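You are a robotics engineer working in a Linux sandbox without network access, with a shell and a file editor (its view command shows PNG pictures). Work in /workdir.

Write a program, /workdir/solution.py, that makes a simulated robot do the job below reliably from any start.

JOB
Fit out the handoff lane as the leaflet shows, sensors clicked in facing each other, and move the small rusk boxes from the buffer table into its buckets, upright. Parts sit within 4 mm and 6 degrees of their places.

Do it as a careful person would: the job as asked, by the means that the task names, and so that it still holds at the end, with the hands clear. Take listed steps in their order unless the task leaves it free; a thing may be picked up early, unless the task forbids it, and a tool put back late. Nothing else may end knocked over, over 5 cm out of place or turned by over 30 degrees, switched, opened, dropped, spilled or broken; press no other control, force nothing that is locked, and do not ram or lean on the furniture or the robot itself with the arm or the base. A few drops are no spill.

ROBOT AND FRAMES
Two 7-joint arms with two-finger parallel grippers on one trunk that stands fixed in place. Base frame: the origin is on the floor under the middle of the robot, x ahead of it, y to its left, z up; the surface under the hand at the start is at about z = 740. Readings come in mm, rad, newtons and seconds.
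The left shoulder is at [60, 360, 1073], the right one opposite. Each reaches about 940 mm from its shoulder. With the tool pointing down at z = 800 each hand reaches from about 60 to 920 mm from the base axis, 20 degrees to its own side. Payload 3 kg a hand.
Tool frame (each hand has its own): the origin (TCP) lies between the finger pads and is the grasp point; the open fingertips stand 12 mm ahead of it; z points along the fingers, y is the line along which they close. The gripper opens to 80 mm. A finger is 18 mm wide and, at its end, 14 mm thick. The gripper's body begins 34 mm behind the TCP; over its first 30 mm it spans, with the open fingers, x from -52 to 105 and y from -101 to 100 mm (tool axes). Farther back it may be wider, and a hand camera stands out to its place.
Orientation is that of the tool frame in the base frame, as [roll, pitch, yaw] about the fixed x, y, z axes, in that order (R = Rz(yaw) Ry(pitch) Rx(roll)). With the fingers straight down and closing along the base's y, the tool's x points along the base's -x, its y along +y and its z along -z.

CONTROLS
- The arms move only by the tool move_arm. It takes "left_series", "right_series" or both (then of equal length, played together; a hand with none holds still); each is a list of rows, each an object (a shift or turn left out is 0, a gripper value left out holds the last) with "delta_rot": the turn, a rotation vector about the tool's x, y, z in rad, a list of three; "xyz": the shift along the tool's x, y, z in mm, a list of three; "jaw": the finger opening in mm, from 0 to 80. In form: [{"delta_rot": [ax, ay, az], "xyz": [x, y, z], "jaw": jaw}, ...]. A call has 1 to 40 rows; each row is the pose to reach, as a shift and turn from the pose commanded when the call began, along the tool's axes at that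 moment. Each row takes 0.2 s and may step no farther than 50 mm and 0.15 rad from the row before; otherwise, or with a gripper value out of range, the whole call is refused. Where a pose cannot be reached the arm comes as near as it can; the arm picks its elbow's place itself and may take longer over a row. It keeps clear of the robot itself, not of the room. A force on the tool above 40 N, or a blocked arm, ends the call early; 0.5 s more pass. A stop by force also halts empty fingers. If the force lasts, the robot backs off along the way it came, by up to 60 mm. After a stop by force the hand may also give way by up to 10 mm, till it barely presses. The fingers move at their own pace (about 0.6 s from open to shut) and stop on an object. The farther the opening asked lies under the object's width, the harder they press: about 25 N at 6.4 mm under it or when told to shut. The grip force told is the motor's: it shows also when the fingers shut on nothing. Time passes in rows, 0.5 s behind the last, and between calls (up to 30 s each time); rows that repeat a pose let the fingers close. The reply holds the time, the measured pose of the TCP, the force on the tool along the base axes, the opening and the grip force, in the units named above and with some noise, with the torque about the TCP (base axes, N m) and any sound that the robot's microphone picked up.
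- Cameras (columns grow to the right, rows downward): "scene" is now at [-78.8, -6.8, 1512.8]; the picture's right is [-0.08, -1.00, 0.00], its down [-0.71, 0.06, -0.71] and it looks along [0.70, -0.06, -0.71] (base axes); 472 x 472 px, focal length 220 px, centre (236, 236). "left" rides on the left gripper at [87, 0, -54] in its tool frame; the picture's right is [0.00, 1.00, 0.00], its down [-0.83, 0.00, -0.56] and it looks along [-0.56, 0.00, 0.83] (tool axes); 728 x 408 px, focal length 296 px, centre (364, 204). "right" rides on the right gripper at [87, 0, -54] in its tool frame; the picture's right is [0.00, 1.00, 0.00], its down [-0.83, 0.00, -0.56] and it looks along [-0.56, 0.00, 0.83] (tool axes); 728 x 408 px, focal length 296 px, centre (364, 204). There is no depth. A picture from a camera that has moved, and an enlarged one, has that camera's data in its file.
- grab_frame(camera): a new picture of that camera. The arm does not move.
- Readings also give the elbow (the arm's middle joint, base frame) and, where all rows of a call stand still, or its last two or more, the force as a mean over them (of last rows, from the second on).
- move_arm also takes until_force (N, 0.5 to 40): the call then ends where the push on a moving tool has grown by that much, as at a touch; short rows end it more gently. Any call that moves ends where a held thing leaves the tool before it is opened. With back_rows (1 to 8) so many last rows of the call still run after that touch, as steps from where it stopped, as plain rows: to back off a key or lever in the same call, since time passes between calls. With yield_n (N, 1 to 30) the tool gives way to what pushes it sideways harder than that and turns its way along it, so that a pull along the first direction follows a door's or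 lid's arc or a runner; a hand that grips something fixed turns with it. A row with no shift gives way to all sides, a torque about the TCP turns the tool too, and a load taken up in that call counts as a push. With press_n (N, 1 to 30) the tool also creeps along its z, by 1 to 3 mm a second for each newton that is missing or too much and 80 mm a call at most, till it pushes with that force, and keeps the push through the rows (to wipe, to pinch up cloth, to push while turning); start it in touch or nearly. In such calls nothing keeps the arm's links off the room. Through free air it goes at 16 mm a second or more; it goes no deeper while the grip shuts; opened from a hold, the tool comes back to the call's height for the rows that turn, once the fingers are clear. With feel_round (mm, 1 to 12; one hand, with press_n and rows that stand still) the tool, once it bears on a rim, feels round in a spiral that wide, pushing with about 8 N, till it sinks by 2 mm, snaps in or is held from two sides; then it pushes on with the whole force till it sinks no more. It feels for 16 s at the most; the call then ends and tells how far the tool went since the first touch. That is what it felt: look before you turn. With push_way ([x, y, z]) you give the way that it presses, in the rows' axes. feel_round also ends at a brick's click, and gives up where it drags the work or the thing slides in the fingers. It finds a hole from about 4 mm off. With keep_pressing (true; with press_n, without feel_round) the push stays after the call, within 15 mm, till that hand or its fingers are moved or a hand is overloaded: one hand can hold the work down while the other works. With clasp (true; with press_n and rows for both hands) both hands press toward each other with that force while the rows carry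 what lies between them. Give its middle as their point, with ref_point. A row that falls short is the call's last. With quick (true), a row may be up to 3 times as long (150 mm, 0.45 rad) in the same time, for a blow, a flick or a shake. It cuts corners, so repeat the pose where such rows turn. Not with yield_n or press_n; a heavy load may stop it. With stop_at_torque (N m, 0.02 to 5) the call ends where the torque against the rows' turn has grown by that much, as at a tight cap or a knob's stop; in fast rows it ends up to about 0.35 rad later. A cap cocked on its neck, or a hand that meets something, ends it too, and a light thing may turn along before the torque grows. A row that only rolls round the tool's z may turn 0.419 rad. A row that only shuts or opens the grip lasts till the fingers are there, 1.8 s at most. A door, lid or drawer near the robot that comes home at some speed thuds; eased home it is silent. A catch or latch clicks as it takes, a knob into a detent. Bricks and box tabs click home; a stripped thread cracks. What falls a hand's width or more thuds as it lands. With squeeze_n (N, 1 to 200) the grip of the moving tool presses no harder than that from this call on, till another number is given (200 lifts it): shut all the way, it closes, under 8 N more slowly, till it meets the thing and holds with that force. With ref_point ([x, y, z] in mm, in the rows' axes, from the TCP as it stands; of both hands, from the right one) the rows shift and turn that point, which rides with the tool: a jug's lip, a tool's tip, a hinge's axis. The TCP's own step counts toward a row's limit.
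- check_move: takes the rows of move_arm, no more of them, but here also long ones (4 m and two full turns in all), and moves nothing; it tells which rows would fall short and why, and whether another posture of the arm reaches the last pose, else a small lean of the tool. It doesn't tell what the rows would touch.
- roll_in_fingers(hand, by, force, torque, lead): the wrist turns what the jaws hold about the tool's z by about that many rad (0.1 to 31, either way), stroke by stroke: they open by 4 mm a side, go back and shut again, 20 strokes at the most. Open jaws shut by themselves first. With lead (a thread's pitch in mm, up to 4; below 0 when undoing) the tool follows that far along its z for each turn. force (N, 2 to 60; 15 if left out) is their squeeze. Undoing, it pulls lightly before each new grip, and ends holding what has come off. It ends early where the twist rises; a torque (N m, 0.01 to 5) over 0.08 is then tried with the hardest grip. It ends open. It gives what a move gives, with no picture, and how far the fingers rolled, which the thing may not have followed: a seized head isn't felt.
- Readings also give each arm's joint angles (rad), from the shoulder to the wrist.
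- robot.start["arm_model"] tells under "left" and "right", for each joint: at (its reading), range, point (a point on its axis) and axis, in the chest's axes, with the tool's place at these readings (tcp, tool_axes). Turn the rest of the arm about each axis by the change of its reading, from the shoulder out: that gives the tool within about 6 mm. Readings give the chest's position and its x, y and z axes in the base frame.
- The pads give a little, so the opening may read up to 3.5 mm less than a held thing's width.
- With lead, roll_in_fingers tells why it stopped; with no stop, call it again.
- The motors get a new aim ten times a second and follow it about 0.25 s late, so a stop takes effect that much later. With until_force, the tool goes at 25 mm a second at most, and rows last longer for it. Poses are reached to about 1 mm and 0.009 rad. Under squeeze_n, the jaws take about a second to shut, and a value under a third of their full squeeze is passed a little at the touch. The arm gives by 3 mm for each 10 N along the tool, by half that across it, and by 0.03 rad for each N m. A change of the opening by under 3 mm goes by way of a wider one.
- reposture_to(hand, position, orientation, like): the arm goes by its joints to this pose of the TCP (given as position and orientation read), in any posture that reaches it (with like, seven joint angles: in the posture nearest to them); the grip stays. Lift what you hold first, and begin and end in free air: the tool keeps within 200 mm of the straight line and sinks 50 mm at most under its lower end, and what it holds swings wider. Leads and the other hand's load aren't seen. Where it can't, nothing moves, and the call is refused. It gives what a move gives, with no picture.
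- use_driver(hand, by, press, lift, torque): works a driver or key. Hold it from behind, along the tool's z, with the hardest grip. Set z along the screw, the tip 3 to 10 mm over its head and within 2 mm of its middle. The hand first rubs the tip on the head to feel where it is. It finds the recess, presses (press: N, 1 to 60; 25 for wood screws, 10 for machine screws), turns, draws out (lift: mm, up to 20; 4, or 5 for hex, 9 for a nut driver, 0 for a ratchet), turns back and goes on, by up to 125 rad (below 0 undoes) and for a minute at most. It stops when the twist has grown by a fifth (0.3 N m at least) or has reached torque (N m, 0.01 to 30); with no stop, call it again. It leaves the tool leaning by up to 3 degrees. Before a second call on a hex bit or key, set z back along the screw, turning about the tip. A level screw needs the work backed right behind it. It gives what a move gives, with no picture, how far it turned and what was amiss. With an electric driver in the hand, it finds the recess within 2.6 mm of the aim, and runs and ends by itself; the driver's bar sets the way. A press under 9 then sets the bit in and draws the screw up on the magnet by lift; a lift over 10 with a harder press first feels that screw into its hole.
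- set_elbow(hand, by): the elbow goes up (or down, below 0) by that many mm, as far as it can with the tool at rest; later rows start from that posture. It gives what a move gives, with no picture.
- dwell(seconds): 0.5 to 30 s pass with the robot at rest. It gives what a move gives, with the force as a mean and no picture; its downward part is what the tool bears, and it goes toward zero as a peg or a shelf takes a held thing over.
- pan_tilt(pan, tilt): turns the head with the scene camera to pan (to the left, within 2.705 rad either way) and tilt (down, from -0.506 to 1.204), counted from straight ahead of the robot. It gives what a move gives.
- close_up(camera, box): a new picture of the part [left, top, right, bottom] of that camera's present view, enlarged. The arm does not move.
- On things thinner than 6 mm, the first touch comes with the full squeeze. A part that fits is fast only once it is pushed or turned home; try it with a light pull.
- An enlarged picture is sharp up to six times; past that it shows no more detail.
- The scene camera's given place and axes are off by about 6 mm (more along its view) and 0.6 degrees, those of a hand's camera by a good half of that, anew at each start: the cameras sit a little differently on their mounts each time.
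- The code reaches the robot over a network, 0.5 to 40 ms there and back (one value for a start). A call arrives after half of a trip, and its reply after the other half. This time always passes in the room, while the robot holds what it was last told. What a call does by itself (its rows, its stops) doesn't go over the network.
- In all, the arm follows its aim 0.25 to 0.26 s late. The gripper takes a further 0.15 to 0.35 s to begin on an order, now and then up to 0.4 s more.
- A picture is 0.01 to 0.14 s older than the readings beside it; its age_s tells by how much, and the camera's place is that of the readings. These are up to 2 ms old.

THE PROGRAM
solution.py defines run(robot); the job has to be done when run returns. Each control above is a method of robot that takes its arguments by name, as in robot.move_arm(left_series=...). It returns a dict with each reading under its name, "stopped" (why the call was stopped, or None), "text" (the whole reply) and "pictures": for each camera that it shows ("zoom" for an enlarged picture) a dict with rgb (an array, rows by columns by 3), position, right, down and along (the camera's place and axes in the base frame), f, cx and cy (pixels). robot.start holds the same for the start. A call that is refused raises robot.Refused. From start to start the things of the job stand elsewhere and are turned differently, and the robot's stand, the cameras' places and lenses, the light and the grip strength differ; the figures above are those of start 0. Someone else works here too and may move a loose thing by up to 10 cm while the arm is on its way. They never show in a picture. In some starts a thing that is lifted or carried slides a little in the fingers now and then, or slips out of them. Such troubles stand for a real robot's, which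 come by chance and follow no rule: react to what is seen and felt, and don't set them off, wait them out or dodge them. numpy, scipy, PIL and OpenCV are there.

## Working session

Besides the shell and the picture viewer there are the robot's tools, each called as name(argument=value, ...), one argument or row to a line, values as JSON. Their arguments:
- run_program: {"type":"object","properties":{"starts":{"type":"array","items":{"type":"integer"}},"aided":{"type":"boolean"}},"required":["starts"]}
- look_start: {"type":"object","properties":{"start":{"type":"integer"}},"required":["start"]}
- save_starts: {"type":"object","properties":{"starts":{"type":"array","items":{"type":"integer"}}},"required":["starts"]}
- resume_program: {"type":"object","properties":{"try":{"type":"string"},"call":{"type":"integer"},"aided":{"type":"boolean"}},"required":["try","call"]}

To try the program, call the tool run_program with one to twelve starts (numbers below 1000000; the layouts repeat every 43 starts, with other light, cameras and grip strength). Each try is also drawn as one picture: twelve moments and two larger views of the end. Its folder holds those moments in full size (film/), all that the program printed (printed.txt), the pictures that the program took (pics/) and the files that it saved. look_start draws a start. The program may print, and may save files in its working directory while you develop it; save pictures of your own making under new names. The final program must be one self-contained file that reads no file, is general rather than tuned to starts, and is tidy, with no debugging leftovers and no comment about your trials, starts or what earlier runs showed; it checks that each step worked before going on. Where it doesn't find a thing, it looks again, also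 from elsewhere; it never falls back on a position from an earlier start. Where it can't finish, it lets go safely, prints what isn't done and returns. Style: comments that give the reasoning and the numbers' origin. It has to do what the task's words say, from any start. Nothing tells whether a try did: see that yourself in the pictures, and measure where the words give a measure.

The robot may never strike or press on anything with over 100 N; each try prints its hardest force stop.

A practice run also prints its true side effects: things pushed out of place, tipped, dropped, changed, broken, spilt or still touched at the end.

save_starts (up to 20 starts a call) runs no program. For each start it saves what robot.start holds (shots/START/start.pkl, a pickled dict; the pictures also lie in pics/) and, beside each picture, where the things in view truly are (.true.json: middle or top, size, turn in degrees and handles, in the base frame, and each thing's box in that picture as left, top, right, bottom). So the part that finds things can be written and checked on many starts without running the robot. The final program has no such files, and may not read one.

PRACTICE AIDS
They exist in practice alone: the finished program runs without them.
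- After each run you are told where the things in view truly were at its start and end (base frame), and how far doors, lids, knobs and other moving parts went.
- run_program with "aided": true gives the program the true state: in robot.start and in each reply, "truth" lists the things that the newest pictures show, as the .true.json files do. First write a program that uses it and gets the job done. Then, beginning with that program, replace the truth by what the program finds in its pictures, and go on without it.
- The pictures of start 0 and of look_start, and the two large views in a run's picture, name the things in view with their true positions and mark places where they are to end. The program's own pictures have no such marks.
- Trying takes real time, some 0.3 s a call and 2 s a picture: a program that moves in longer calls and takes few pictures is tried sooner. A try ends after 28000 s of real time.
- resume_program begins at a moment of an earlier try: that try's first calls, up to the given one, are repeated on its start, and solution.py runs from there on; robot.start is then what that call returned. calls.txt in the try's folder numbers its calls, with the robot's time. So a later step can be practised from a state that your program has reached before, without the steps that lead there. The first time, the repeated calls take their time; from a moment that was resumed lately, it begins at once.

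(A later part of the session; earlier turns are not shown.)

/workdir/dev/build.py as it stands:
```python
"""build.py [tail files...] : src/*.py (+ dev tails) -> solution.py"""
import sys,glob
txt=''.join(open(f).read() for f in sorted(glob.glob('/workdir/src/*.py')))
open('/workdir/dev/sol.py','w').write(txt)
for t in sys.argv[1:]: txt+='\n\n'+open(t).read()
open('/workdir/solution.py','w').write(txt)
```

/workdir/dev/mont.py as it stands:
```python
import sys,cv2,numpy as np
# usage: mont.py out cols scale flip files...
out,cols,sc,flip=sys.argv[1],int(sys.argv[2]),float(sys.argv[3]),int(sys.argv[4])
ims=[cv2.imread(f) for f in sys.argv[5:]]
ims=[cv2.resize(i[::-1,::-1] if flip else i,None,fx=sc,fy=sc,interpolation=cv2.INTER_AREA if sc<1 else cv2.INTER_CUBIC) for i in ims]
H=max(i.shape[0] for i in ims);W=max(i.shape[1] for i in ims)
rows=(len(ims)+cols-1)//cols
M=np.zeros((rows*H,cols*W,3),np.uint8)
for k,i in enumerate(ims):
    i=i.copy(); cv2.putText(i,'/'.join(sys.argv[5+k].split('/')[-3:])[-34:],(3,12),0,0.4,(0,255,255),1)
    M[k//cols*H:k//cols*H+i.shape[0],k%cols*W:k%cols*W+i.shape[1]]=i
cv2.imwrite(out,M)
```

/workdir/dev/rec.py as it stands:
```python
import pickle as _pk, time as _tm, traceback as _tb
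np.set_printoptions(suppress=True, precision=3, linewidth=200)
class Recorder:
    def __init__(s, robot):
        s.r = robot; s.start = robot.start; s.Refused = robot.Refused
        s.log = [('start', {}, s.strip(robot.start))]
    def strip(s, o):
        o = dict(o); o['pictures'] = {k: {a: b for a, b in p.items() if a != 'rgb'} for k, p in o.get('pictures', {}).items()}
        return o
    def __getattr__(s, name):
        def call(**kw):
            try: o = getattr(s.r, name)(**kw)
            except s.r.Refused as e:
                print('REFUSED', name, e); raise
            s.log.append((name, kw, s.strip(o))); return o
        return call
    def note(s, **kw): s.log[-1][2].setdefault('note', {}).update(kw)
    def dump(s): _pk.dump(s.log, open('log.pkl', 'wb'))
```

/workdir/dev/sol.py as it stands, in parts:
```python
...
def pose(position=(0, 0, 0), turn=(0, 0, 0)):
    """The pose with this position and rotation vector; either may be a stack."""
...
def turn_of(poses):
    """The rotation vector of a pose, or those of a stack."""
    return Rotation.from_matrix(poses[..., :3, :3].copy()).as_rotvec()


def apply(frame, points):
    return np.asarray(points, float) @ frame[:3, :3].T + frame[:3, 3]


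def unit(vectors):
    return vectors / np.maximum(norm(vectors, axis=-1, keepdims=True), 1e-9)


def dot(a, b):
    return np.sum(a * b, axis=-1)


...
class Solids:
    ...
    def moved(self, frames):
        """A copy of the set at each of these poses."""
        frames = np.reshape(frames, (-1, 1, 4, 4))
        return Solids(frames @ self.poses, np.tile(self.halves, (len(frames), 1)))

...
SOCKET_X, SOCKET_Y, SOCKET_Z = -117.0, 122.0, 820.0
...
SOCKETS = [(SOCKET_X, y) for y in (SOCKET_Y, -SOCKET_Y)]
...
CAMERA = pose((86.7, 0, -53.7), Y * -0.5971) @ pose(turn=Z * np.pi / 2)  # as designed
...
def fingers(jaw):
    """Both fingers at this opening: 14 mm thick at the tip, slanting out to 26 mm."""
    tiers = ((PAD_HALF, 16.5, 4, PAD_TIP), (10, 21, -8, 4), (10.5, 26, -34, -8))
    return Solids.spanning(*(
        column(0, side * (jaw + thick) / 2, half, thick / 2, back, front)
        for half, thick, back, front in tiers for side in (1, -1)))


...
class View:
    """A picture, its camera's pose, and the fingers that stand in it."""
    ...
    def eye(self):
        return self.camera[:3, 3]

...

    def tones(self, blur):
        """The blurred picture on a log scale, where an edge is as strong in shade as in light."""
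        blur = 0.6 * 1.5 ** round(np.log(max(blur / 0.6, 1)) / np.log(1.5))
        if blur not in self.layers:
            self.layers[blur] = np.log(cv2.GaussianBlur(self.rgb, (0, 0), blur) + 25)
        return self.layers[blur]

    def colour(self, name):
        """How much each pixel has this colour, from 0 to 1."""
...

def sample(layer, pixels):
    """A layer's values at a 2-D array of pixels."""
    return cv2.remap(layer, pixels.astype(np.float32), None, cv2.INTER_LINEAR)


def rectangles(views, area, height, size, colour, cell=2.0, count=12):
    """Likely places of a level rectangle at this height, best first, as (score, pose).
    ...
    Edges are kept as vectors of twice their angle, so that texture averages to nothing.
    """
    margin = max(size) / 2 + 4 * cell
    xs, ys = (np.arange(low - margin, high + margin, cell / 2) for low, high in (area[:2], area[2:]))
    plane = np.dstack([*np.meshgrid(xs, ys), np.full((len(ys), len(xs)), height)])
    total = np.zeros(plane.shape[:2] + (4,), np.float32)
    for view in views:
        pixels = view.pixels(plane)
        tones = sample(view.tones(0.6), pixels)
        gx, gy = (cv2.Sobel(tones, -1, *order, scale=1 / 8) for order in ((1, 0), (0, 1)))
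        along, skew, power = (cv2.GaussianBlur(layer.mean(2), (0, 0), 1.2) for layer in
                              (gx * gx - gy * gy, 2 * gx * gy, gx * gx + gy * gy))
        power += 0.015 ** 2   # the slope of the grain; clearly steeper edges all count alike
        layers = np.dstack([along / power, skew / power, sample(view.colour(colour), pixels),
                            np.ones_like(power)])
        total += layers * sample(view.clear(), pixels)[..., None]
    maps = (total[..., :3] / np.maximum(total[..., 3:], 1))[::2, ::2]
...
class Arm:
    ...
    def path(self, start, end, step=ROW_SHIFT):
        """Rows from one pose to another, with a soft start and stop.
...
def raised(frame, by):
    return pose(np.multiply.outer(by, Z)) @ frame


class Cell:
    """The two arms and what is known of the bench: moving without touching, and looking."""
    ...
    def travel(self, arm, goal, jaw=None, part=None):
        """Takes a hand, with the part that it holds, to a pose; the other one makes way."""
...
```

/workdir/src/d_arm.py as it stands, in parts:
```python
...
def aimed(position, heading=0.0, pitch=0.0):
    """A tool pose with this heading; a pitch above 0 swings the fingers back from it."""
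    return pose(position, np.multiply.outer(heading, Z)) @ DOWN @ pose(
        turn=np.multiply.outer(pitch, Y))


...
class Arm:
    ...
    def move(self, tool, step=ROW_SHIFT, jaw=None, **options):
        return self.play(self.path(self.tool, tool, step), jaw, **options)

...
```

run_program(
  starts=[0,7,10],
)

```text
start 0: the program ran to its end; ended at 66 s after 54 calls; force stops 0; side effects: none; picture: runs/008_start0/film.png
truly, at the start (base frame, mm): lane bucket middle [649.0, -264.0, 756.0], turned 75.0 degrees; lane bucket middle [464.0, -180.0, 756.0], turned 56.0 degrees; lane bucket middle [563.0, -510.0, 756.0], turned -156.0 degrees; lane bucket middle [840.0, -252.0, 756.0], turned 95.0 degrees; guide rail middle [622.0, -387.0, 750.0], turned -93.0 degrees; guide rail middle [645.0, -430.0, 750.0], turned -89.0 degrees; small rusk box middle [782.0, 330.0, 817.0], turned -91.0 degrees; small rusk box middle [532.0, 396.0, 817.0], turned 149.0 degrees; small rusk box middle [609.0, 384.0, 817.0], turned -96.0 degrees; small rusk box middle [631.0, 233.0, 817.0], turned 43.0 degrees; small rusk box middle [776.0, 397.0, 817.0], turned -91.0 degrees; small rusk box middle [707.0, 245.0, 817.0], turned -92.0 degrees; small rusk box middle [628.0, 309.0, 817.0], turned -93.0 degrees; small rusk box middle [706.0, 322.0, 817.0], turned 42.0 degrees; small rusk box middle [538.0, 295.0, 817.0], turned -67.0 degrees; small rusk box middle [706.0, 392.0, 817.0], turned -87.0 degrees
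truly, at the end (base frame, mm): lane bucket middle [649.0, -264.0, 756.0], turned 75.0 degrees; lane bucket middle [464.0, -180.0, 756.0], turned 56.0 degrees; lane bucket middle [563.0, -510.0, 756.0], turned -156.0 degrees; lane bucket middle [840.0, -252.0, 756.0], turned 95.0 degrees; guide rail middle [622.0, -387.0, 750.0], turned -93.0 degrees; guide rail middle [645.0, -430.0, 750.0], turned -89.0 degrees; small rusk box middle [782.0, 330.0, 817.0], turned -91.0 degrees; small rusk box middle [532.0, 396.0, 817.0], turned 149.0 degrees; small rusk box middle [609.0, 384.0, 817.0], turned -96.0 degrees; small rusk box middle [631.0, 233.0, 817.0], turned 43.0 degrees; small rusk box middle [776.0, 397.0, 817.0], turned -91.0 degrees; small rusk box middle [707.0, 245.0, 817.0], turned -92.0 degrees; small rusk box middle [628.0, 309.0, 817.0], turned -93.0 degrees; small rusk box middle [706.0, 322.0, 817.0], turned 42.0 degrees; small rusk box middle [538.0, 295.0, 817.0], turned -67.0 degrees; small rusk box middle [706.0, 392.0, 817.0], turned -87.0 degrees
scene 0.7218457460403442 [651.   5.]
left 0.8435664176940918 [664.  -2.] 0.0
right 0.9130171537399292 [664.  -2.] 0.0

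start 7: the program ran to its end; ended at 65 s after 54 calls; force stops 0; side effects: none; picture: runs/008_start7/film.png
truly, at the start (base frame, mm): lane bucket middle [549.0, -82.0, 756.0], turned 159.0 degrees; lane bucket middle [716.0, -134.0, 756.0], turned -112.0 degrees; lane bucket middle [822.0, -112.0, 756.0], turned 97.0 degrees; lane bucket middle [910.0, -137.0, 756.0], turned -92.0 degrees; guide rail middle [666.0, -276.0, 750.0], turned -98.0 degrees; guide rail middle [734.0, -337.0, 750.0], turned -90.0 degrees; small rusk box middle [866.0, 399.0, 817.0], turned -2.0 degrees; small rusk box middle [658.0, 482.0, 817.0], turned -20.0 degrees; small rusk box middle [724.0, 494.0, 817.0], turned -89.0 degrees; small rusk box middle [730.0, 342.0, 817.0], turned 42.0 degrees; small rusk box middle [890.0, 488.0, 817.0], turned -93.0 degrees; small rusk box middle [824.0, 330.0, 817.0], turned -93.0 degrees; small rusk box middle [725.0, 411.0, 817.0], turned -90.0 degrees; small rusk box middle [801.0, 445.0, 817.0], turned -82.0 degrees; small rusk box middle [646.0, 410.0, 817.0], turned -112.0 degrees; small rusk box middle [799.0, 522.0, 817.0], turned -29.0 degrees
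truly, at the end (base frame, mm): lane bucket middle [549.0, -82.0, 756.0], turned 159.0 degrees; lane bucket middle [716.0, -134.0, 756.0], turned -112.0 degrees; lane bucket middle [822.0, -112.0, 756.0], turned 97.0 degrees; lane bucket middle [910.0, -137.0, 756.0], turned -92.0 degrees; guide rail middle [666.0, -276.0, 750.0], turned -98.0 degrees; guide rail middle [734.0, -337.0, 750.0], turned -90.0 degrees; small rusk box middle [866.0, 399.0, 817.0], turned -2.0 degrees; small rusk box middle [658.0, 482.0, 817.0], turned -20.0 degrees; small rusk box middle [724.0, 494.0, 817.0], turned -89.0 degrees; small rusk box middle [730.0, 342.0, 817.0], turned 42.0 degrees; small rusk box middle [890.0, 488.0, 817.0], turned -93.0 degrees; small rusk box middle [824.0, 330.0, 817.0], turned -93.0 degrees; small rusk box middle [725.0, 411.0, 817.0], turned -90.0 degrees; small rusk box middle [801.0, 445.0, 817.0], turned -82.0 degrees; small rusk box middle [646.0, 410.0, 817.0], turned -112.0 degrees; small rusk box middle [799.0, 522.0, 817.0], turned -29.0 degrees
scene 0.6534632444381714 [771.  93.]
left 0.8281899690628052 [766. 102.] 0.0
right 0.5584056973457336 [784. 100.] 0.0

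start 10: the program ran to its end; ended at 66 s after 54 calls; force stops 0; side effects: none; picture: runs/008_start10/film.png
truly, at the start (base frame, mm): lane bucket middle [548.0, -309.0, 756.0], turned -161.0 degrees; lane bucket middle [689.0, -322.0, 756.0], turned 96.0 degrees; lane bucket middle [786.0, -296.0, 756.0], turned -87.0 degrees; lane bucket middle [874.0, -309.0, 756.0], turned -94.0 degrees; guide rail middle [639.0, -429.0, 750.0], turned -87.0 degrees; guide rail middle [712.0, -496.0, 750.0], turned -91.0 degrees; small rusk box middle [848.0, 237.0, 817.0], turned -96.0 degrees; small rusk box middle [600.0, 339.0, 817.0], turned -45.0 degrees; small rusk box middle [679.0, 351.0, 817.0], turned 122.0 degrees; small rusk box middle [664.0, 198.0, 817.0], turned -132.0 degrees; small rusk box middle [844.0, 312.0, 817.0], turned -94.0 degrees; small rusk box middle [754.0, 180.0, 817.0], turned -69.0 degrees; small rusk box middle [673.0, 274.0, 817.0], turned -93.0 degrees; small rusk box middle [770.0, 276.0, 817.0], turned -95.0 degrees; small rusk box middle [578.0, 253.0, 817.0], turned 18.0 degrees; small rusk box middle [760.0, 337.0, 817.0], turned -91.0 degrees
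truly, at the end (base frame, mm): lane bucket middle [548.0, -309.0, 756.0], turned -161.0 degrees; lane bucket middle [689.0, -322.0, 756.0], turned 96.0 degrees; lane bucket middle [786.0, -296.0, 756.0], turned -87.0 degrees; lane bucket middle [874.0, -309.0, 756.0], turned -94.0 degrees; guide rail middle [639.0, -429.0, 750.0], turned -87.0 degrees; guide rail middle [712.0, -496.0, 750.0], turned -91.0 degrees; small rusk box middle [848.0, 237.0, 817.0], turned -96.0 degrees; small rusk box middle [600.0, 339.0, 817.0], turned -45.0 degrees; small rusk box middle [679.0, 351.0, 817.0], turned 122.0 degrees; small rusk box middle [664.0, 198.0, 817.0], turned -132.0 degrees; small rusk box middle [844.0, 312.0, 817.0], turned -94.0 degrees; small rusk box middle [754.0, 180.0, 817.0], turned -69.0 degrees; small rusk box middle [673.0, 274.0, 817.0], turned -93.0 degrees; small rusk box middle [770.0, 276.0, 817.0], turned -95.0 degrees; small rusk box middle [578.0, 253.0, 817.0], turned 18.0 degrees; small rusk box middle [760.0, 337.0, 817.0], turned -91.0 degrees
scene 0.5651097893714905 [699. -67.]
left 0.8801606297492981 [716. -50.] 0.0
right 0.6440752744674683 [718. -50.] 0.0
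```

```bash
cd /workdir; ls runs/008_start7/pics | grep png | tr '\n' ' '; tail -5 runs/008_start7/calls.txt; python dev/mont.py /tmp/m2.png 4 0.55 0 $(ls runs/008_start7/pics/*.png | grep -v -e 000_ -e scene)
```

```text
000_left.png 000_right.png 000_scene.png 001_scene.png 005_left.png 007_left.png 008_zoom.png 009_zoom.png 011_left.png 012_zoom.png 015_left.png 016_zoom.png 019_left.png 020_zoom.png 021_zoom.png 023_left.png 025_left.png 028_left.png 032_right.png 034_right.png 035_zoom.png 036_zoom.png 038_right.png 039_zoom.png 042_right.png 043_zoom.png 045_right.png 046_zoom.png 047_zoom.png 050_right.png 052_right.png 054_right.png 057_right.png 059_right.png 060_zoom.png 062_right.png 50 62.4 s move_arm
51 62.4 s grab_frame
52 62.4 s close_up
53 64.8 s move_arm
54 64.8 s grab_frame
```

View /tmp/m2.png

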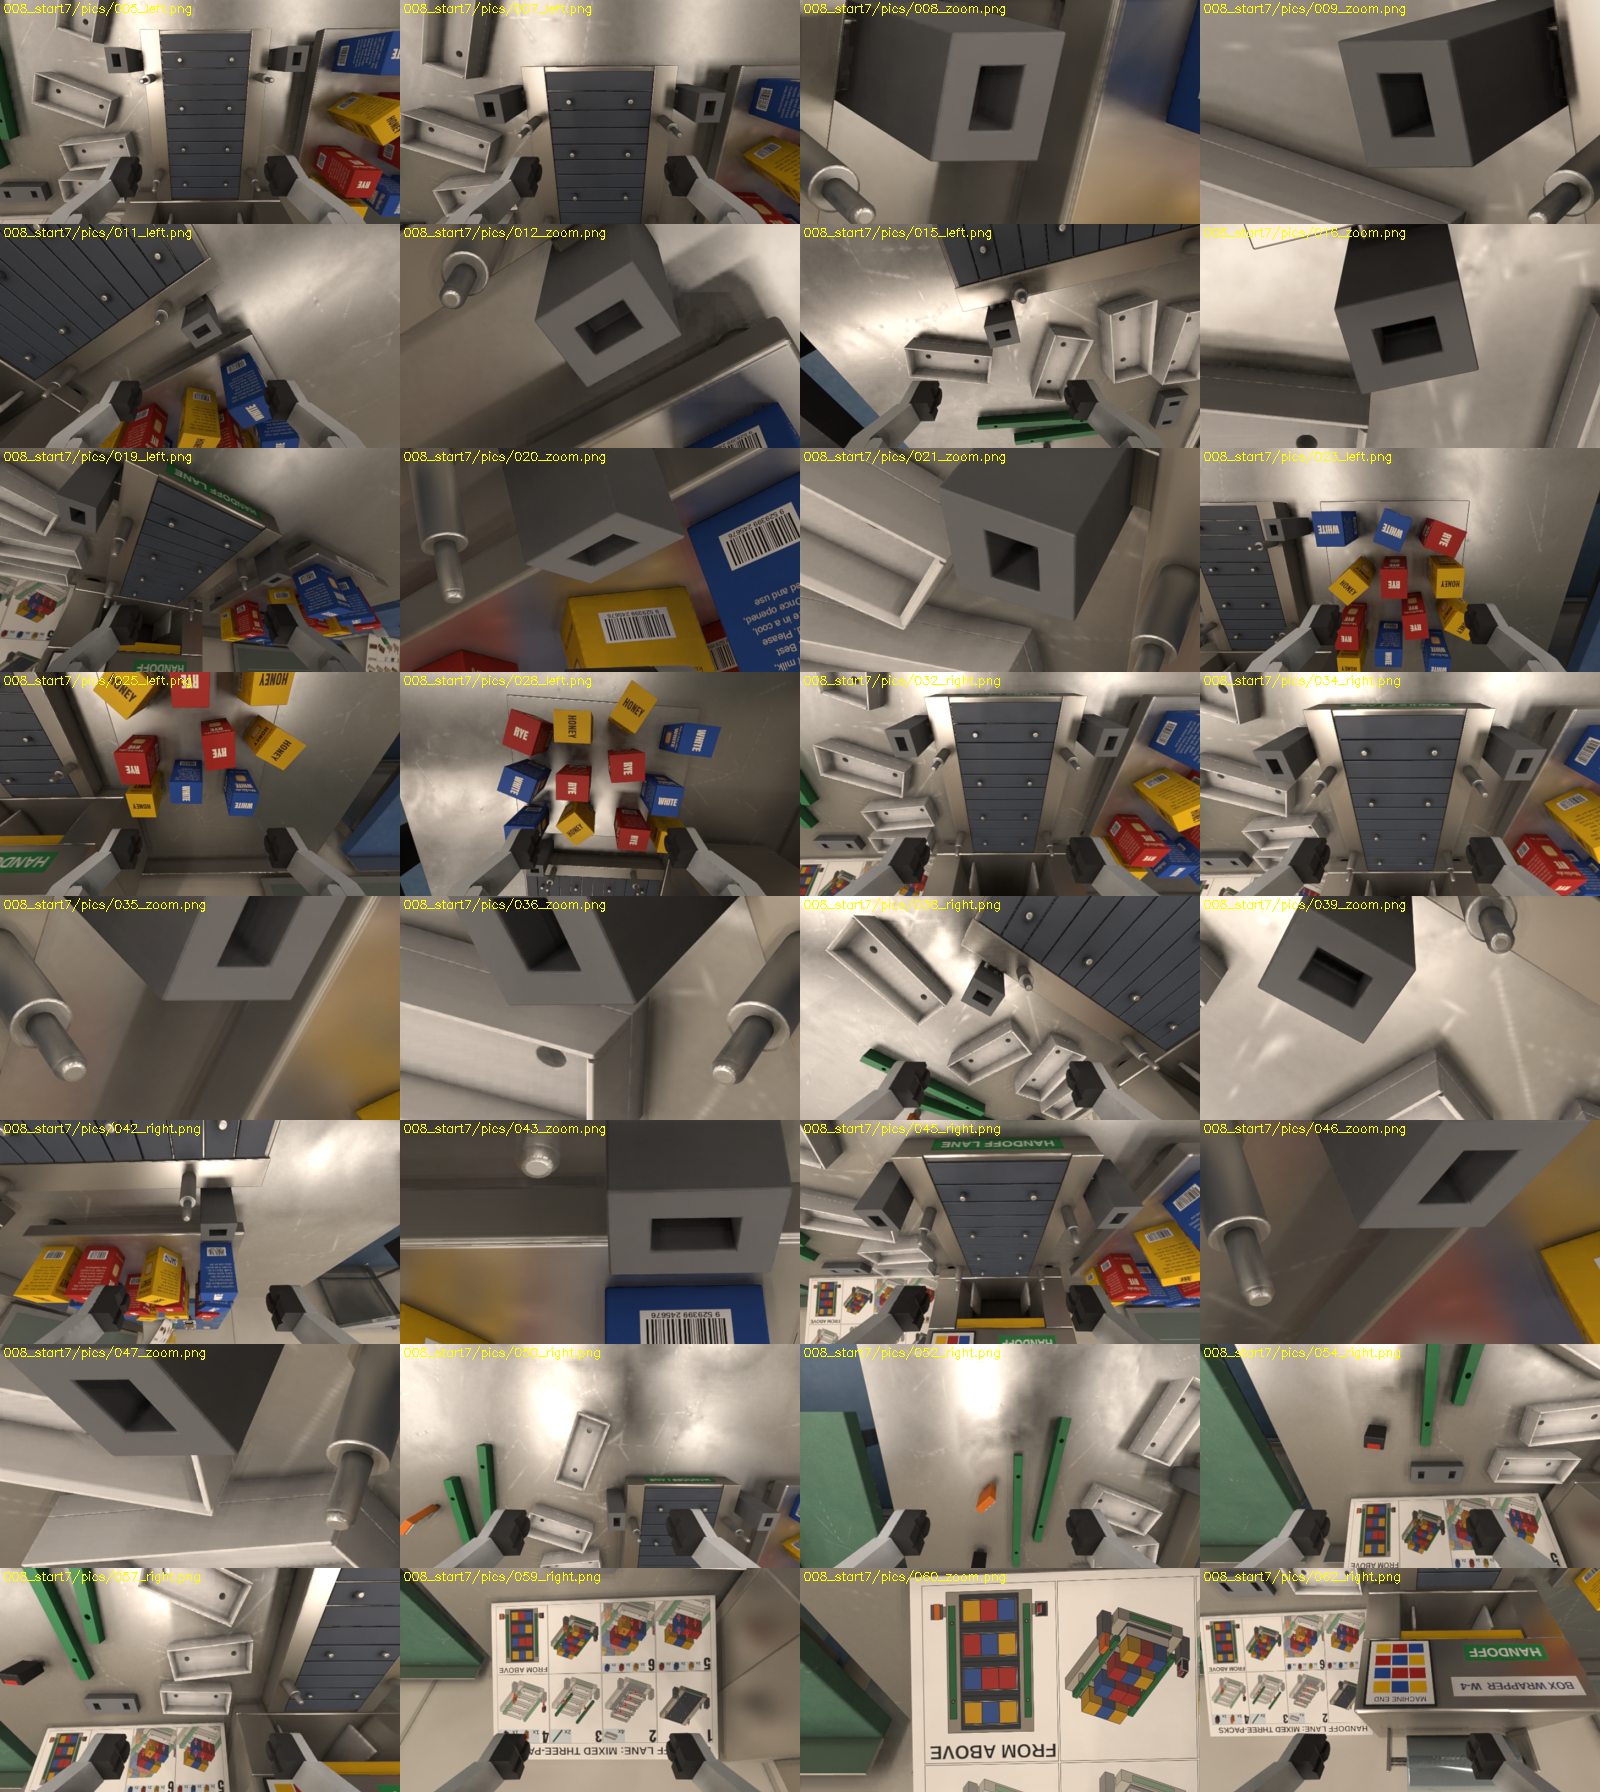

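```bash
cd /workdir; python - <<'EOF'
p='src/c_vision.py'; s=open(p).read()
s=s.replace('''    def tones(self, blur):
        """The blurred picture on a log scale, where an edge is as strong in shade as in light."""
        blur = 0.6 * 1.5 ** round(np.log(max(blur / 0.6, 1)) / np.log(1.5))
        if blur not in self.layers:
            self.layers[blur] = np.log(cv2.GaussianBlur(self.rgb, (0, 0), blur) + 25)
        return self.layers[blur]
''','''    def tones(self, blur):
        """The picture blurred by about so many pixels, and lifted so that the grain in dark
        places does not pass for contrast."""
        blur = 0.6 * 1.5 ** round(np.log(max(blur / 0.6, 1)) / np.log(1.5))
        if blur not in self.layers:
            self.layers[blur] = cv2.GaussianBlur(self.rgb, (0, 0), blur) + 25
        return self.layers[blur]
''')
s=s.replace('tones = sample(view.tones(0.6), pixels)','tones = np.log(sample(view.tones(0.6), pixels) + 1)')
s=s.replace('''def sample(layer, pixels):
    """A layer's values at a 2-D array of pixels."""
    return cv2.remap(layer, pixels.astype(np.float32), None, cv2.INTER_LINEAR)
''','''def sample(layer, pixels, how=cv2.INTER_LINEAR):
    """A layer's values at a 2-D array of pixels."""
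    return cv2.remap(layer, pixels.astype(np.float32), None, how, borderMode=cv2.BORDER_REPLICATE)
''')
s+='''

def crossings(view, pixels, normals, reach, keep=5):
    """The strongest edges that cross each normal within `reach` pixels of its point: their
    offsets along it and their weights, from 0 to 1."""
    step = max(0.5, reach / 30)
    offsets = step * np.arange(-int(reach / step) - 5, int(reach / step) + 6)
    lines = pixels[:, None] + offsets[:, None] * normals[:, None]
    sideways = normals[:, None, ::-1] * (1, -1) * max(1.2, step)
    profile = sum(sample(view.tones(step), lines + k * sideways, cv2.INTER_CUBIC) for k in (-1, 0, 1))
    slope = norm(profile[:, 2:] - profile[:, :-2], axis=2)
    before, here, after = slope[:, :-2], slope[:, 1:-1], slope[:, 2:]
    contrast = norm((profile[:, 3:-1] - profile[:, 1:-3]) / profile[:, 2:-2], axis=2)
    weights = contrast ** 2 / (contrast ** 2 + 0.05 ** 2) * ((here >= before) & (here > after))
    summits = offsets[2:-2] + step * (before - after) / np.minimum(2 * (before - 2 * here + after), -1e-6)
    best = np.argsort(-weights, axis=1)[:, :keep]
    return np.take_along_axis(summits, best, 1), np.take_along_axis(weights, best, 1)


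def align(views, edges, frames, guess, spread):
    """Finds the unknowns that lay a model's edges onto those in the pictures.

    edges: for each view, the samples that it shows
    frames(unknowns): for each view, the model's pose in the camera's frame
    spread: how far each unknown may be from the guess (one standard deviation)
    Returns the unknowns and, for each sample, how well it is borne out (0 to 1).

    Each sample has several candidate edges, so the search is by sampling (cross-entropy),
    which is not caught by print or by the second edge of a thin wall; least squares on the
    edges that it settled on gives the last tenths of a millimetre.
    """
    def project(unknowns, shift=0.0):
        return [view.pixels(samples[:, 0] + shift * samples[:, 1], frame)
                for view, samples, frame in zip(views, edges, frames(unknowns))]

    def agreement(offsets, tolerance):
        misses = ((offsets[..., None] - marks) / tolerance[:, None]).astype(np.float32)
        return weights / (1 + misses * misses)

    pixels = project(guess)
    normals = [unit(ahead - at)[:, ::-1] * (1, -1) for at, ahead in zip(pixels, project(guess, 0.1))]
    slopes = np.stack([dot(np.vstack(project(guess + nudge / 100)) - np.vstack(pixels), np.vstack(normals))
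                       for nudge in np.diag(spread)], axis=1) * 100
    # An edge is found to half a pixel, and the models are true to a quarter of a millimetre.
    finest = np.concatenate([np.maximum(0.5, 0.25 * view.focal / apply(frame, samples[:, 0])[:, 2])
                             for view, samples, frame in zip(views, edges, frames(guess))])
    reaches = np.split(2.5 * norm(slopes, axis=1) + 3 * finest, np.cumsum([len(e) for e in edges]))
    marks, weights = map(np.vstack, zip(*(
        crossings(view, at, normal, np.percentile(reach, 80))
        for view, at, normal, reach in zip(views, pixels, normals, reaches))))

    random = np.random.default_rng(0)
    mean, scatter = np.zeros(len(spread)), np.eye(len(spread))
    some = random.permutation(len(slopes))[:400]
    for _ in range(12):
        wobble = np.sqrt(dot(slopes @ scatter, slopes))
        if np.all(wobble < finest):
            break
        tries = random.multivariate_normal(mean, scatter, 400)
        misses = (((tries @ slopes[some].T)[..., None] - marks[some])
                  / np.hypot(finest, wobble / 3)[some, None]).astype(np.float32)
        scores = (weights[some] / (1 + misses * misses)).max(2).mean(1) - 0.002 * dot(tries, tries)
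        best = tries[np.argsort(-scores)[:20]]
        mean, scatter = best.mean(0), 0.25 * scatter + np.cov(best.T)
    for widen in (2, 2, 1.5, 1.5, 1, 1, 1):
        fits = agreement(slopes @ mean, finest * widen)
        chosen = np.take_along_axis(marks, fits.argmax(1)[:, None], 1)[:, 0]
        # Neighbouring samples share their errors, so some ten of them count as one.
        trust = slopes.T * fits.max(1) ** 2 / finest ** 2 / 10
        mean = np.linalg.solve(trust @ slopes + np.eye(len(mean)), trust @ chosen)
    return guess + mean * spread, agreement(slopes @ mean, finest * 1.5).max(1)
'''
open(p,'w').write(s)
EOF
python dev/build.py
cat > dev/load.py <<'EOF'
import sys,time,pickle,glob,json,os; sys.path.insert(0,'/workdir/dev')
from sol import *
np.set_printoptions(suppress=True,precision=2,linewidth=200)
def load(run):
    d=glob.glob(f'/workdir/runs/{run}')[0]; log=pickle.load(open(d+'/log.pkl','rb'))
    files=[f for f in sorted(glob.glob(d+'/pics/*.png'),key=lambda f:int(os.path.basename(f).split('_')[0])) if '/000_' not in f]
    k=0; last=log[0][2]; out=[]
    for i,(name,kw,o) in enumerate(log[1:],1):
        if 'left_position' in o: last=o
        for cam,p in o['pictures'].items():
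            p=dict(p); p['file']=files[k] if k<len(files) else None; k+=1
            out.append(dict(p=p,side=kw.get('camera'),reading=last,note=o.get('note',{}),call=i))
    return log,out
def tool_of(r,side): return pose(r[side+'_position'],Rotation.from_euler('xyz',r[side+'_orientation']).as_rotvec())
def mkview(e,lane,mount=CAMERA):
    p=e['p']
    if 'rgb' not in p: p['rgb']=cv2.imread(p['file'])[...,::-1].copy()
    tool=inv(lane)@tool_of(e['reading'],e['side'])
    v=View(p,tool@mount,fingers(e['reading'][e['side']+'_grip_width']).moved(tool)); v.tool=tool; return v
def draw(v,pts,col=(0,255,0),im=None,k=1,r=1):
    if im is None: im=cv2.resize(v.rgb[...,::-1].astype(np.uint8),None,fx=k,fy=k,interpolation=cv2.INTER_CUBIC)
    for u in (v.pixels(pts)+0.5)*k-0.5:
        if np.all(abs(u)<5000): cv2.circle(im,(int(u[0]*16),int(u[1]*16)),int(16*r),col,-1,cv2.LINE_AA,4)
    return im
def grid(ims,cols,sc=1,out='/tmp/m1.png'):
    ims=[cv2.resize(i,None,fx=sc,fy=sc,interpolation=cv2.INTER_AREA if sc<1 else cv2.INTER_CUBIC) for i in ims]
    H=max(i.shape[0] for i in ims);W=max(i.shape[1] for i in ims)
    M=np.zeros((-(-len(ims)//cols)*H,cols*W,3),np.uint8)
    for k,i in enumerate(ims): M[k//cols*H:k//cols*H+i.shape[0],k%cols*W:k%cols*W+i.shape[1]]=i
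    cv2.imwrite(out,M)
def truth(start):
    out={}
    for f in glob.glob(f'/workdir/shots/{start}/pics/*.true.json'):
        for t in json.load(open(f))['things']: out[tuple(t['centre'])]=t
    return list(out.values())
EOF
cat > /tmp/t.py <<'EOF'
import sys; sys.path.insert(0,'dev')
from load import *
for st in (0,7,10):
    log,P=load(f'008_start{st}')
    # settle check: picture pose against the last reading
    for side in('left','right'):
        E=[e for e in P if e['side']==side]
        d=np.array([e['p']['position']-(tool_of(e['reading'],side)@CAMERA)[:3,3] for e in E]); 
        rr=[]
        for e in E:
            T=pose(); T[:3,:3]=np.array([e['p'][k] for k in('right','down','along')]).T
            rr.append(turn_of(inv(tool_of(e['reading'],side)@CAMERA)@T))
        print(st,side,d.mean(0),d.std(0),np.mean(rr,0)*1e3,np.std(rr,0)*1e3)
        e=E[0]; lane=e['note']['lane']; v=mkview(e,lane)
        t=time.time()
        print([[ (round(s,2),at[:2,3].round(1)) for s,at in rectangles([v],(x-40,x+40,y-40,y+40),SOCKET_Z,(17,10.8),'grey',1,3)] for x,y in SOCKETS],time.time()-t)
EOF
python /tmp/t.py
```

```text
0 left [ 0.08 -0.73  1.  ] [0.14 0.2  0.27] [ 0.42  1.25 -0.21] [1.02 1.04 1.39]
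[[(0.4, array([-141.,  114.])), (0.36, array([-139.9,  131.9])), (0.34, array([-90.5,  86.8]))], [(0.54, array([ -82.5, -100.5])), (0.35, array([-91.8, -88.4])), (0.29, array([-116.5, -123.5]))]] 0.1903543472290039
0 right [-0.77  1.   -0.91] [0.26 0.29 0.13] [ 0.5   0.98 -0.3 ] [0.57 0.78 0.68]
[[(0.4, array([-139. ,  131.7])), (0.33, array([-140.1,  111.9])), (0.3, array([-124.5,   98.5]))], [(0.45, array([-83.5, -98.5])), (0.38, array([-92.9, -85.5])), (0.36, array([-117.5, -119.5]))]] 0.18093085289001465
7 left [-0.52 -0.17  0.67] [0.21 0.17 0.2 ] [ 0.17  0.71 -0.43] [0.73 0.97 0.93]
[[(0.34, array([-135.2,  124.9])), (0.34, array([-93.2,  86. ])), (0.31, array([-140.9,  127. ]))], [(0.39, array([-93. , -87.7])), (0.33, array([-131.5, -141.5])), (0.3, array([-119.5, -123.5]))]] 0.18277287483215332
7 right [ 0.44  1.05 -0.83] [0.15 0.16 0.29] [ 0.06  1.48 -0.17] [0.95 0.82 0.91]
[[(0.31, array([-113.5,  121.5])), (0.3, array([-139.5,  127.5])), (0.23, array([-113.5,  133.5]))], [(0.32, array([ -94.7, -147.2])), (0.3, array([-138.5,  -83.5])), (0.26, array([ -90.8, -151. ]))]] 0.1830151081085205
10 left [-0.55  0.24  0.8 ] [0.23 0.21 0.16] [-0.64  0.08  0.48] [0.55 0.75 0.59]
[[(0.41, array([-117.5,  118.5])), (0.4, array([-140.8,  118. ])), (0.3, array([-142.5,  125.5]))], [(0.38, array([-116.5, -119.5])), (0.32, array([-89.1, -84.7])), (0.28, array([-140.9,  -97. ]))]] 0.1808488368988037
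10 right [ 1.17  0.55 -0.78] [0.21 0.13 0.15] [-0.62  0.03  0.72] [0.59 0.87 0.45]
[[(0.44, array([-145.5,  123.5])), (0.35, array([-91.8,  89.8])), (0.32, array([-145.5,  134.5]))], [(0.41, array([-91.6, -88.2])), (0.32, array([-127.5, -103.5])), (0.28, array([-119.5, -126.5]))]] 0.190415620803833
```

```bash
cd /workdir; cat > dev/x2.py <<'EOF'
def run(robot):
    robot = Recorder(robot)
    try:
        c = Cell(robot)
        for a in c.arms: a.lane = pose((664.7, 0.3, 0))
        def err(arm, goal, tag):
            d = arm.tool @ inv(goal)
            print('  %-8s t=%.1f' % (tag, arm.readings['time']), arm.tool[:3, 3] - goal[:3, 3], turn_of(d) * 1e3, arm.force)
        def pic(arm, goal):
            p = robot.grab_frame(camera=arm.side)['pictures'][arm.side]
            T = pose(p['position']); T[:3, :3] = np.array([p[k] for k in ('right', 'down', 'along')]).T
            T = inv(arm.lane) @ T @ inv(CAMERA)
            print('  pic  age %.2f  ' % p['age_s'], T[:3, 3] - goal[:3, 3], turn_of(T @ inv(goal)) * 1e3)
        for arm, goal in ((c.right, aimed((-200, -300, 900), 2.6)), (c.right, aimed((-100, -100, 920), -1.3)), (c.right, aimed((110, 0, 900), 0, -0.4)),
                          (c.left, aimed((0, 320, 900), 1.0)), (c.left, aimed((100, 40, 900), 0, -0.5))):
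            print(arm.side)
            c.travel(arm, goal); err(arm, goal, 'travel'); pic(arm, goal)
            for k in range(2):
                arm.readings.update(robot.dwell(seconds=0.5)); err(arm, goal, 'dwell')
            pic(arm, goal)
            for k in range(3):
                arm.move(goal); err(arm, goal, 'trim')
            arm.readings.update(robot.dwell(seconds=1)); err(arm, goal, 'dwell')
            g2 = raised(goal, -30)
            arm.move(g2, step=5, until_force=5); err(arm, g2, 'down')
            arm.move(g2); err(arm, g2, 'trim')
            arm.move(goal); err(arm, goal, 'up')
    except Exception:
        _tb.print_exc()
    robot.dump()
EOF
python dev/build.py dev/rec.py dev/x2.py
```

```text
(no output)
```

run_program(
  starts=[0],
)

```text
start 0: the program ran to its end; ended at 82 s after 62 calls; force stops 0; side effects: none; picture: runs/009_start0/film.png
truly, at the start (base frame, mm): lane bucket middle [649.0, -264.0, 756.0], turned 75.0 degrees; lane bucket middle [464.0, -180.0, 756.0], turned 56.0 degrees; lane bucket middle [563.0, -510.0, 756.0], turned -156.0 degrees; lane bucket middle [840.0, -252.0, 756.0], turned 95.0 degrees; guide rail middle [622.0, -387.0, 750.0], turned -93.0 degrees; guide rail middle [645.0, -430.0, 750.0], turned -89.0 degrees; small rusk box middle [782.0, 330.0, 817.0], turned -91.0 degrees; small rusk box middle [532.0, 396.0, 817.0], turned 149.0 degrees; small rusk box middle [609.0, 384.0, 817.0], turned -96.0 degrees; small rusk box middle [631.0, 233.0, 817.0], turned 43.0 degrees; small rusk box middle [776.0, 397.0, 817.0], turned -91.0 degrees; small rusk box middle [707.0, 245.0, 817.0], turned -92.0 degrees; small rusk box middle [628.0, 309.0, 817.0], turned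 -93.0 degrees; small rusk box middle [706.0, 322.0, 817.0], turned 42.0 degrees; small rusk box middle [538.0, 295.0, 817.0], turned -67.0 degrees; small rusk box middle [706.0, 392.0, 817.0], turned -87.0 degrees
truly, at the end (base frame, mm): lane bucket middle [649.0, -264.0, 756.0], turned 75.0 degrees; lane bucket middle [464.0, -180.0, 756.0], turned 56.0 degrees; lane bucket middle [563.0, -510.0, 756.0], turned -156.0 degrees; lane bucket middle [840.0, -252.0, 756.0], turned 95.0 degrees; guide rail middle [622.0, -387.0, 750.0], turned -93.0 degrees; guide rail middle [645.0, -430.0, 750.0], turned -89.0 degrees; small rusk box middle [782.0, 330.0, 817.0], turned -91.0 degrees; small rusk box middle [532.0, 396.0, 817.0], turned 149.0 degrees; small rusk box middle [609.0, 384.0, 817.0], turned -96.0 degrees; small rusk box middle [631.0, 233.0, 817.0], turned 43.0 degrees; small rusk box middle [707.0, 245.0, 817.0], turned -92.0 degrees; small rusk box middle [628.0, 309.0, 817.0], turned -93.0 degrees; small rusk box middle [706.0, 322.0, 817.0], turned 42.0 degrees; small rusk box middle [538.0, 295.0, 817.0], turned -67.0 degrees; small rusk box middle [706.0, 392.0, 817.0], turned -87.0 degrees; small rusk box middle [539.0, 221.0, 817.0], turned -80.0 degrees
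63 -1.622] [ 0.378 -0.755 -7.387]
  dwell    t=40.0 [ 0.  -0.5 -0.4] [-0.379 -0.998 -8.751] [ 0.5  0.1 -0.2]
  dwell    t=41.0 [ 0.  -0.5 -0.5] [-0.379 -0.998 -8.751] [-0.4 -0.2  0. ]
  pic  age 0.02   [-0.619  0.757 -1.363] [ 1.019 -1.379 -8.514]
  trim     t=42.0 [0.1 0.5 1.1] [ 0.375 -1.     0.566] [-0.4  1.2  0.2]
  trim     t=43.0 [ 0.2 -0.6 -0.2] [ 0.375 -1.     0.566] [ 0.   0.6 -1. ]
  trim     t=43.9 [ 0.2 -0.6 -0.1] [ 0.375 -1.     0.566] [0.3 0.5 0. ]
  dwell    t=45.5 [ 0.2 -0.6 -0.1] [ 0.375 -1.     0.566] [-0.1 -0.1  1.1]
  down     t=47.6 [-0.1  0.6  0. ] [ 0.375 -1.     0.566] [ 0.4 -1.   0.3]
  trim     t=48.6 [-0.4 -0.3 -0.3] [ 0.377  7.    -0.25 ] [0.3 0.  0.3]
  up       t=49.5 [-0.4 -0.2  0.2] [-0.546 -2.    -0.824] [ 0.2 -0.2 -0.3]
left
  travel   t=56.6 [-1.8  1.7  0.8] [ 1.659 -2.964 -3.41 ] [-0.1  1.2 -0.7]
  pic  age 0.04   [-2.018  1.     2.051] [ 3.321 -2.357 -2.921]
  dwell    t=57.7 [-1.8  1.6  0.7] [ 1.659 -2.964 -3.41 ] [-0.2 -0.2  0.5]
  dwell    t=58.7 [-1.8  1.6  0.8] [ 1.659 -2.964 -3.41 ] [1.3 1.2 0.8]
  pic  age 0.04   [-2.014  0.905  2.06 ] [ 3.441 -2.302 -2.962]
  trim     t=59.7 [ 0.8  0.  -0.2] [4.084 6.4   5.593] [-0.4 -0.4 -0.3]
  trim     t=61.4 [ 0.  -1.9 -0.5] [-6.392 -2.534 -3.396] [-0.2  0.5 -1. ]
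  trim     t=62.4 [ 0.   0.6 -0.6] [ 1.672 -2.956  5.59 ] [-0.3  0.  -0.5]
  dwell    t=63.9 [ 0.   0.6 -0.5] [ 1.672 -2.956  5.59 ] [-1.2  0.   0.9]
  down     t=66.1 [0.3 0.2 0.8] [ 3.583 -1.825 -3.407] [0.1 0.9 0.5]
  trim     t=67.0 [ 0.3 -0.2 -0.4] [-5.619  7.895 -3.423] [ 0.4 -1.  -0.3]
  up       t=68.0 [-1.3 -0.9  0.2] [ 3.691 -1.652  5.594] [-0.9  0.9 -0.6]
left
  travel   t=71.3 [-0.2  0.9  0.8] [ 1.382 -5.004 -4.826] [-0.8 -1.3 -0.5]
  pic  age 0.02   [0.059 0.258 1.708] [ 1.889 -4.593 -4.423]
  dwell    t=72.4 [-0.2  1.   0.8] [ 0.508 -6.001 -3.307] [-0.1  0.4 -0.3]
  dwell    t=73.4 [-0.2  1.   0.8] [ 0.508 -6.001 -3.307] [ 0.   0.2 -0.1]
  pic  age 0.02   [0.065 0.363 1.644] [ 1.092 -4.951 -3.332]
  trim     t=74.4 [-0.1 -0.4 -0.3] [ 1.409  4.997 -2.833] [-0.2 -0.1 -0.1]
  trim     t=75.4 [-0.1 -0.6 -0.1] [1.393 3.003 4.354] [-0.5  0.2  0.1]
  trim     t=76.3 [0.2 0.6 0.6] [-5.779 -4.999 -3.582] [-0.4 -0.8 -0.4]
  dwell    t=77.9 [0.3 0.7 1. ] [-5.775 -6.001 -2.771] [-1.   0.1  0.9]
  down     t=80.2 [-0.4 -0.4 -1.1] [ 3.161  2.994 -1.875] [ 0.3 -0.2 -0.4]
  trim     t=81.2 [0.8 0.3 0.4] [ 3.161  2.994 -1.875] [-0.1 -0.1 -0.1]
  up       t=82.1 [-1.1  0.6 -0.9] [-5.751 -5.031  7.417] [ 0.5 -0.7 -0.2]
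```

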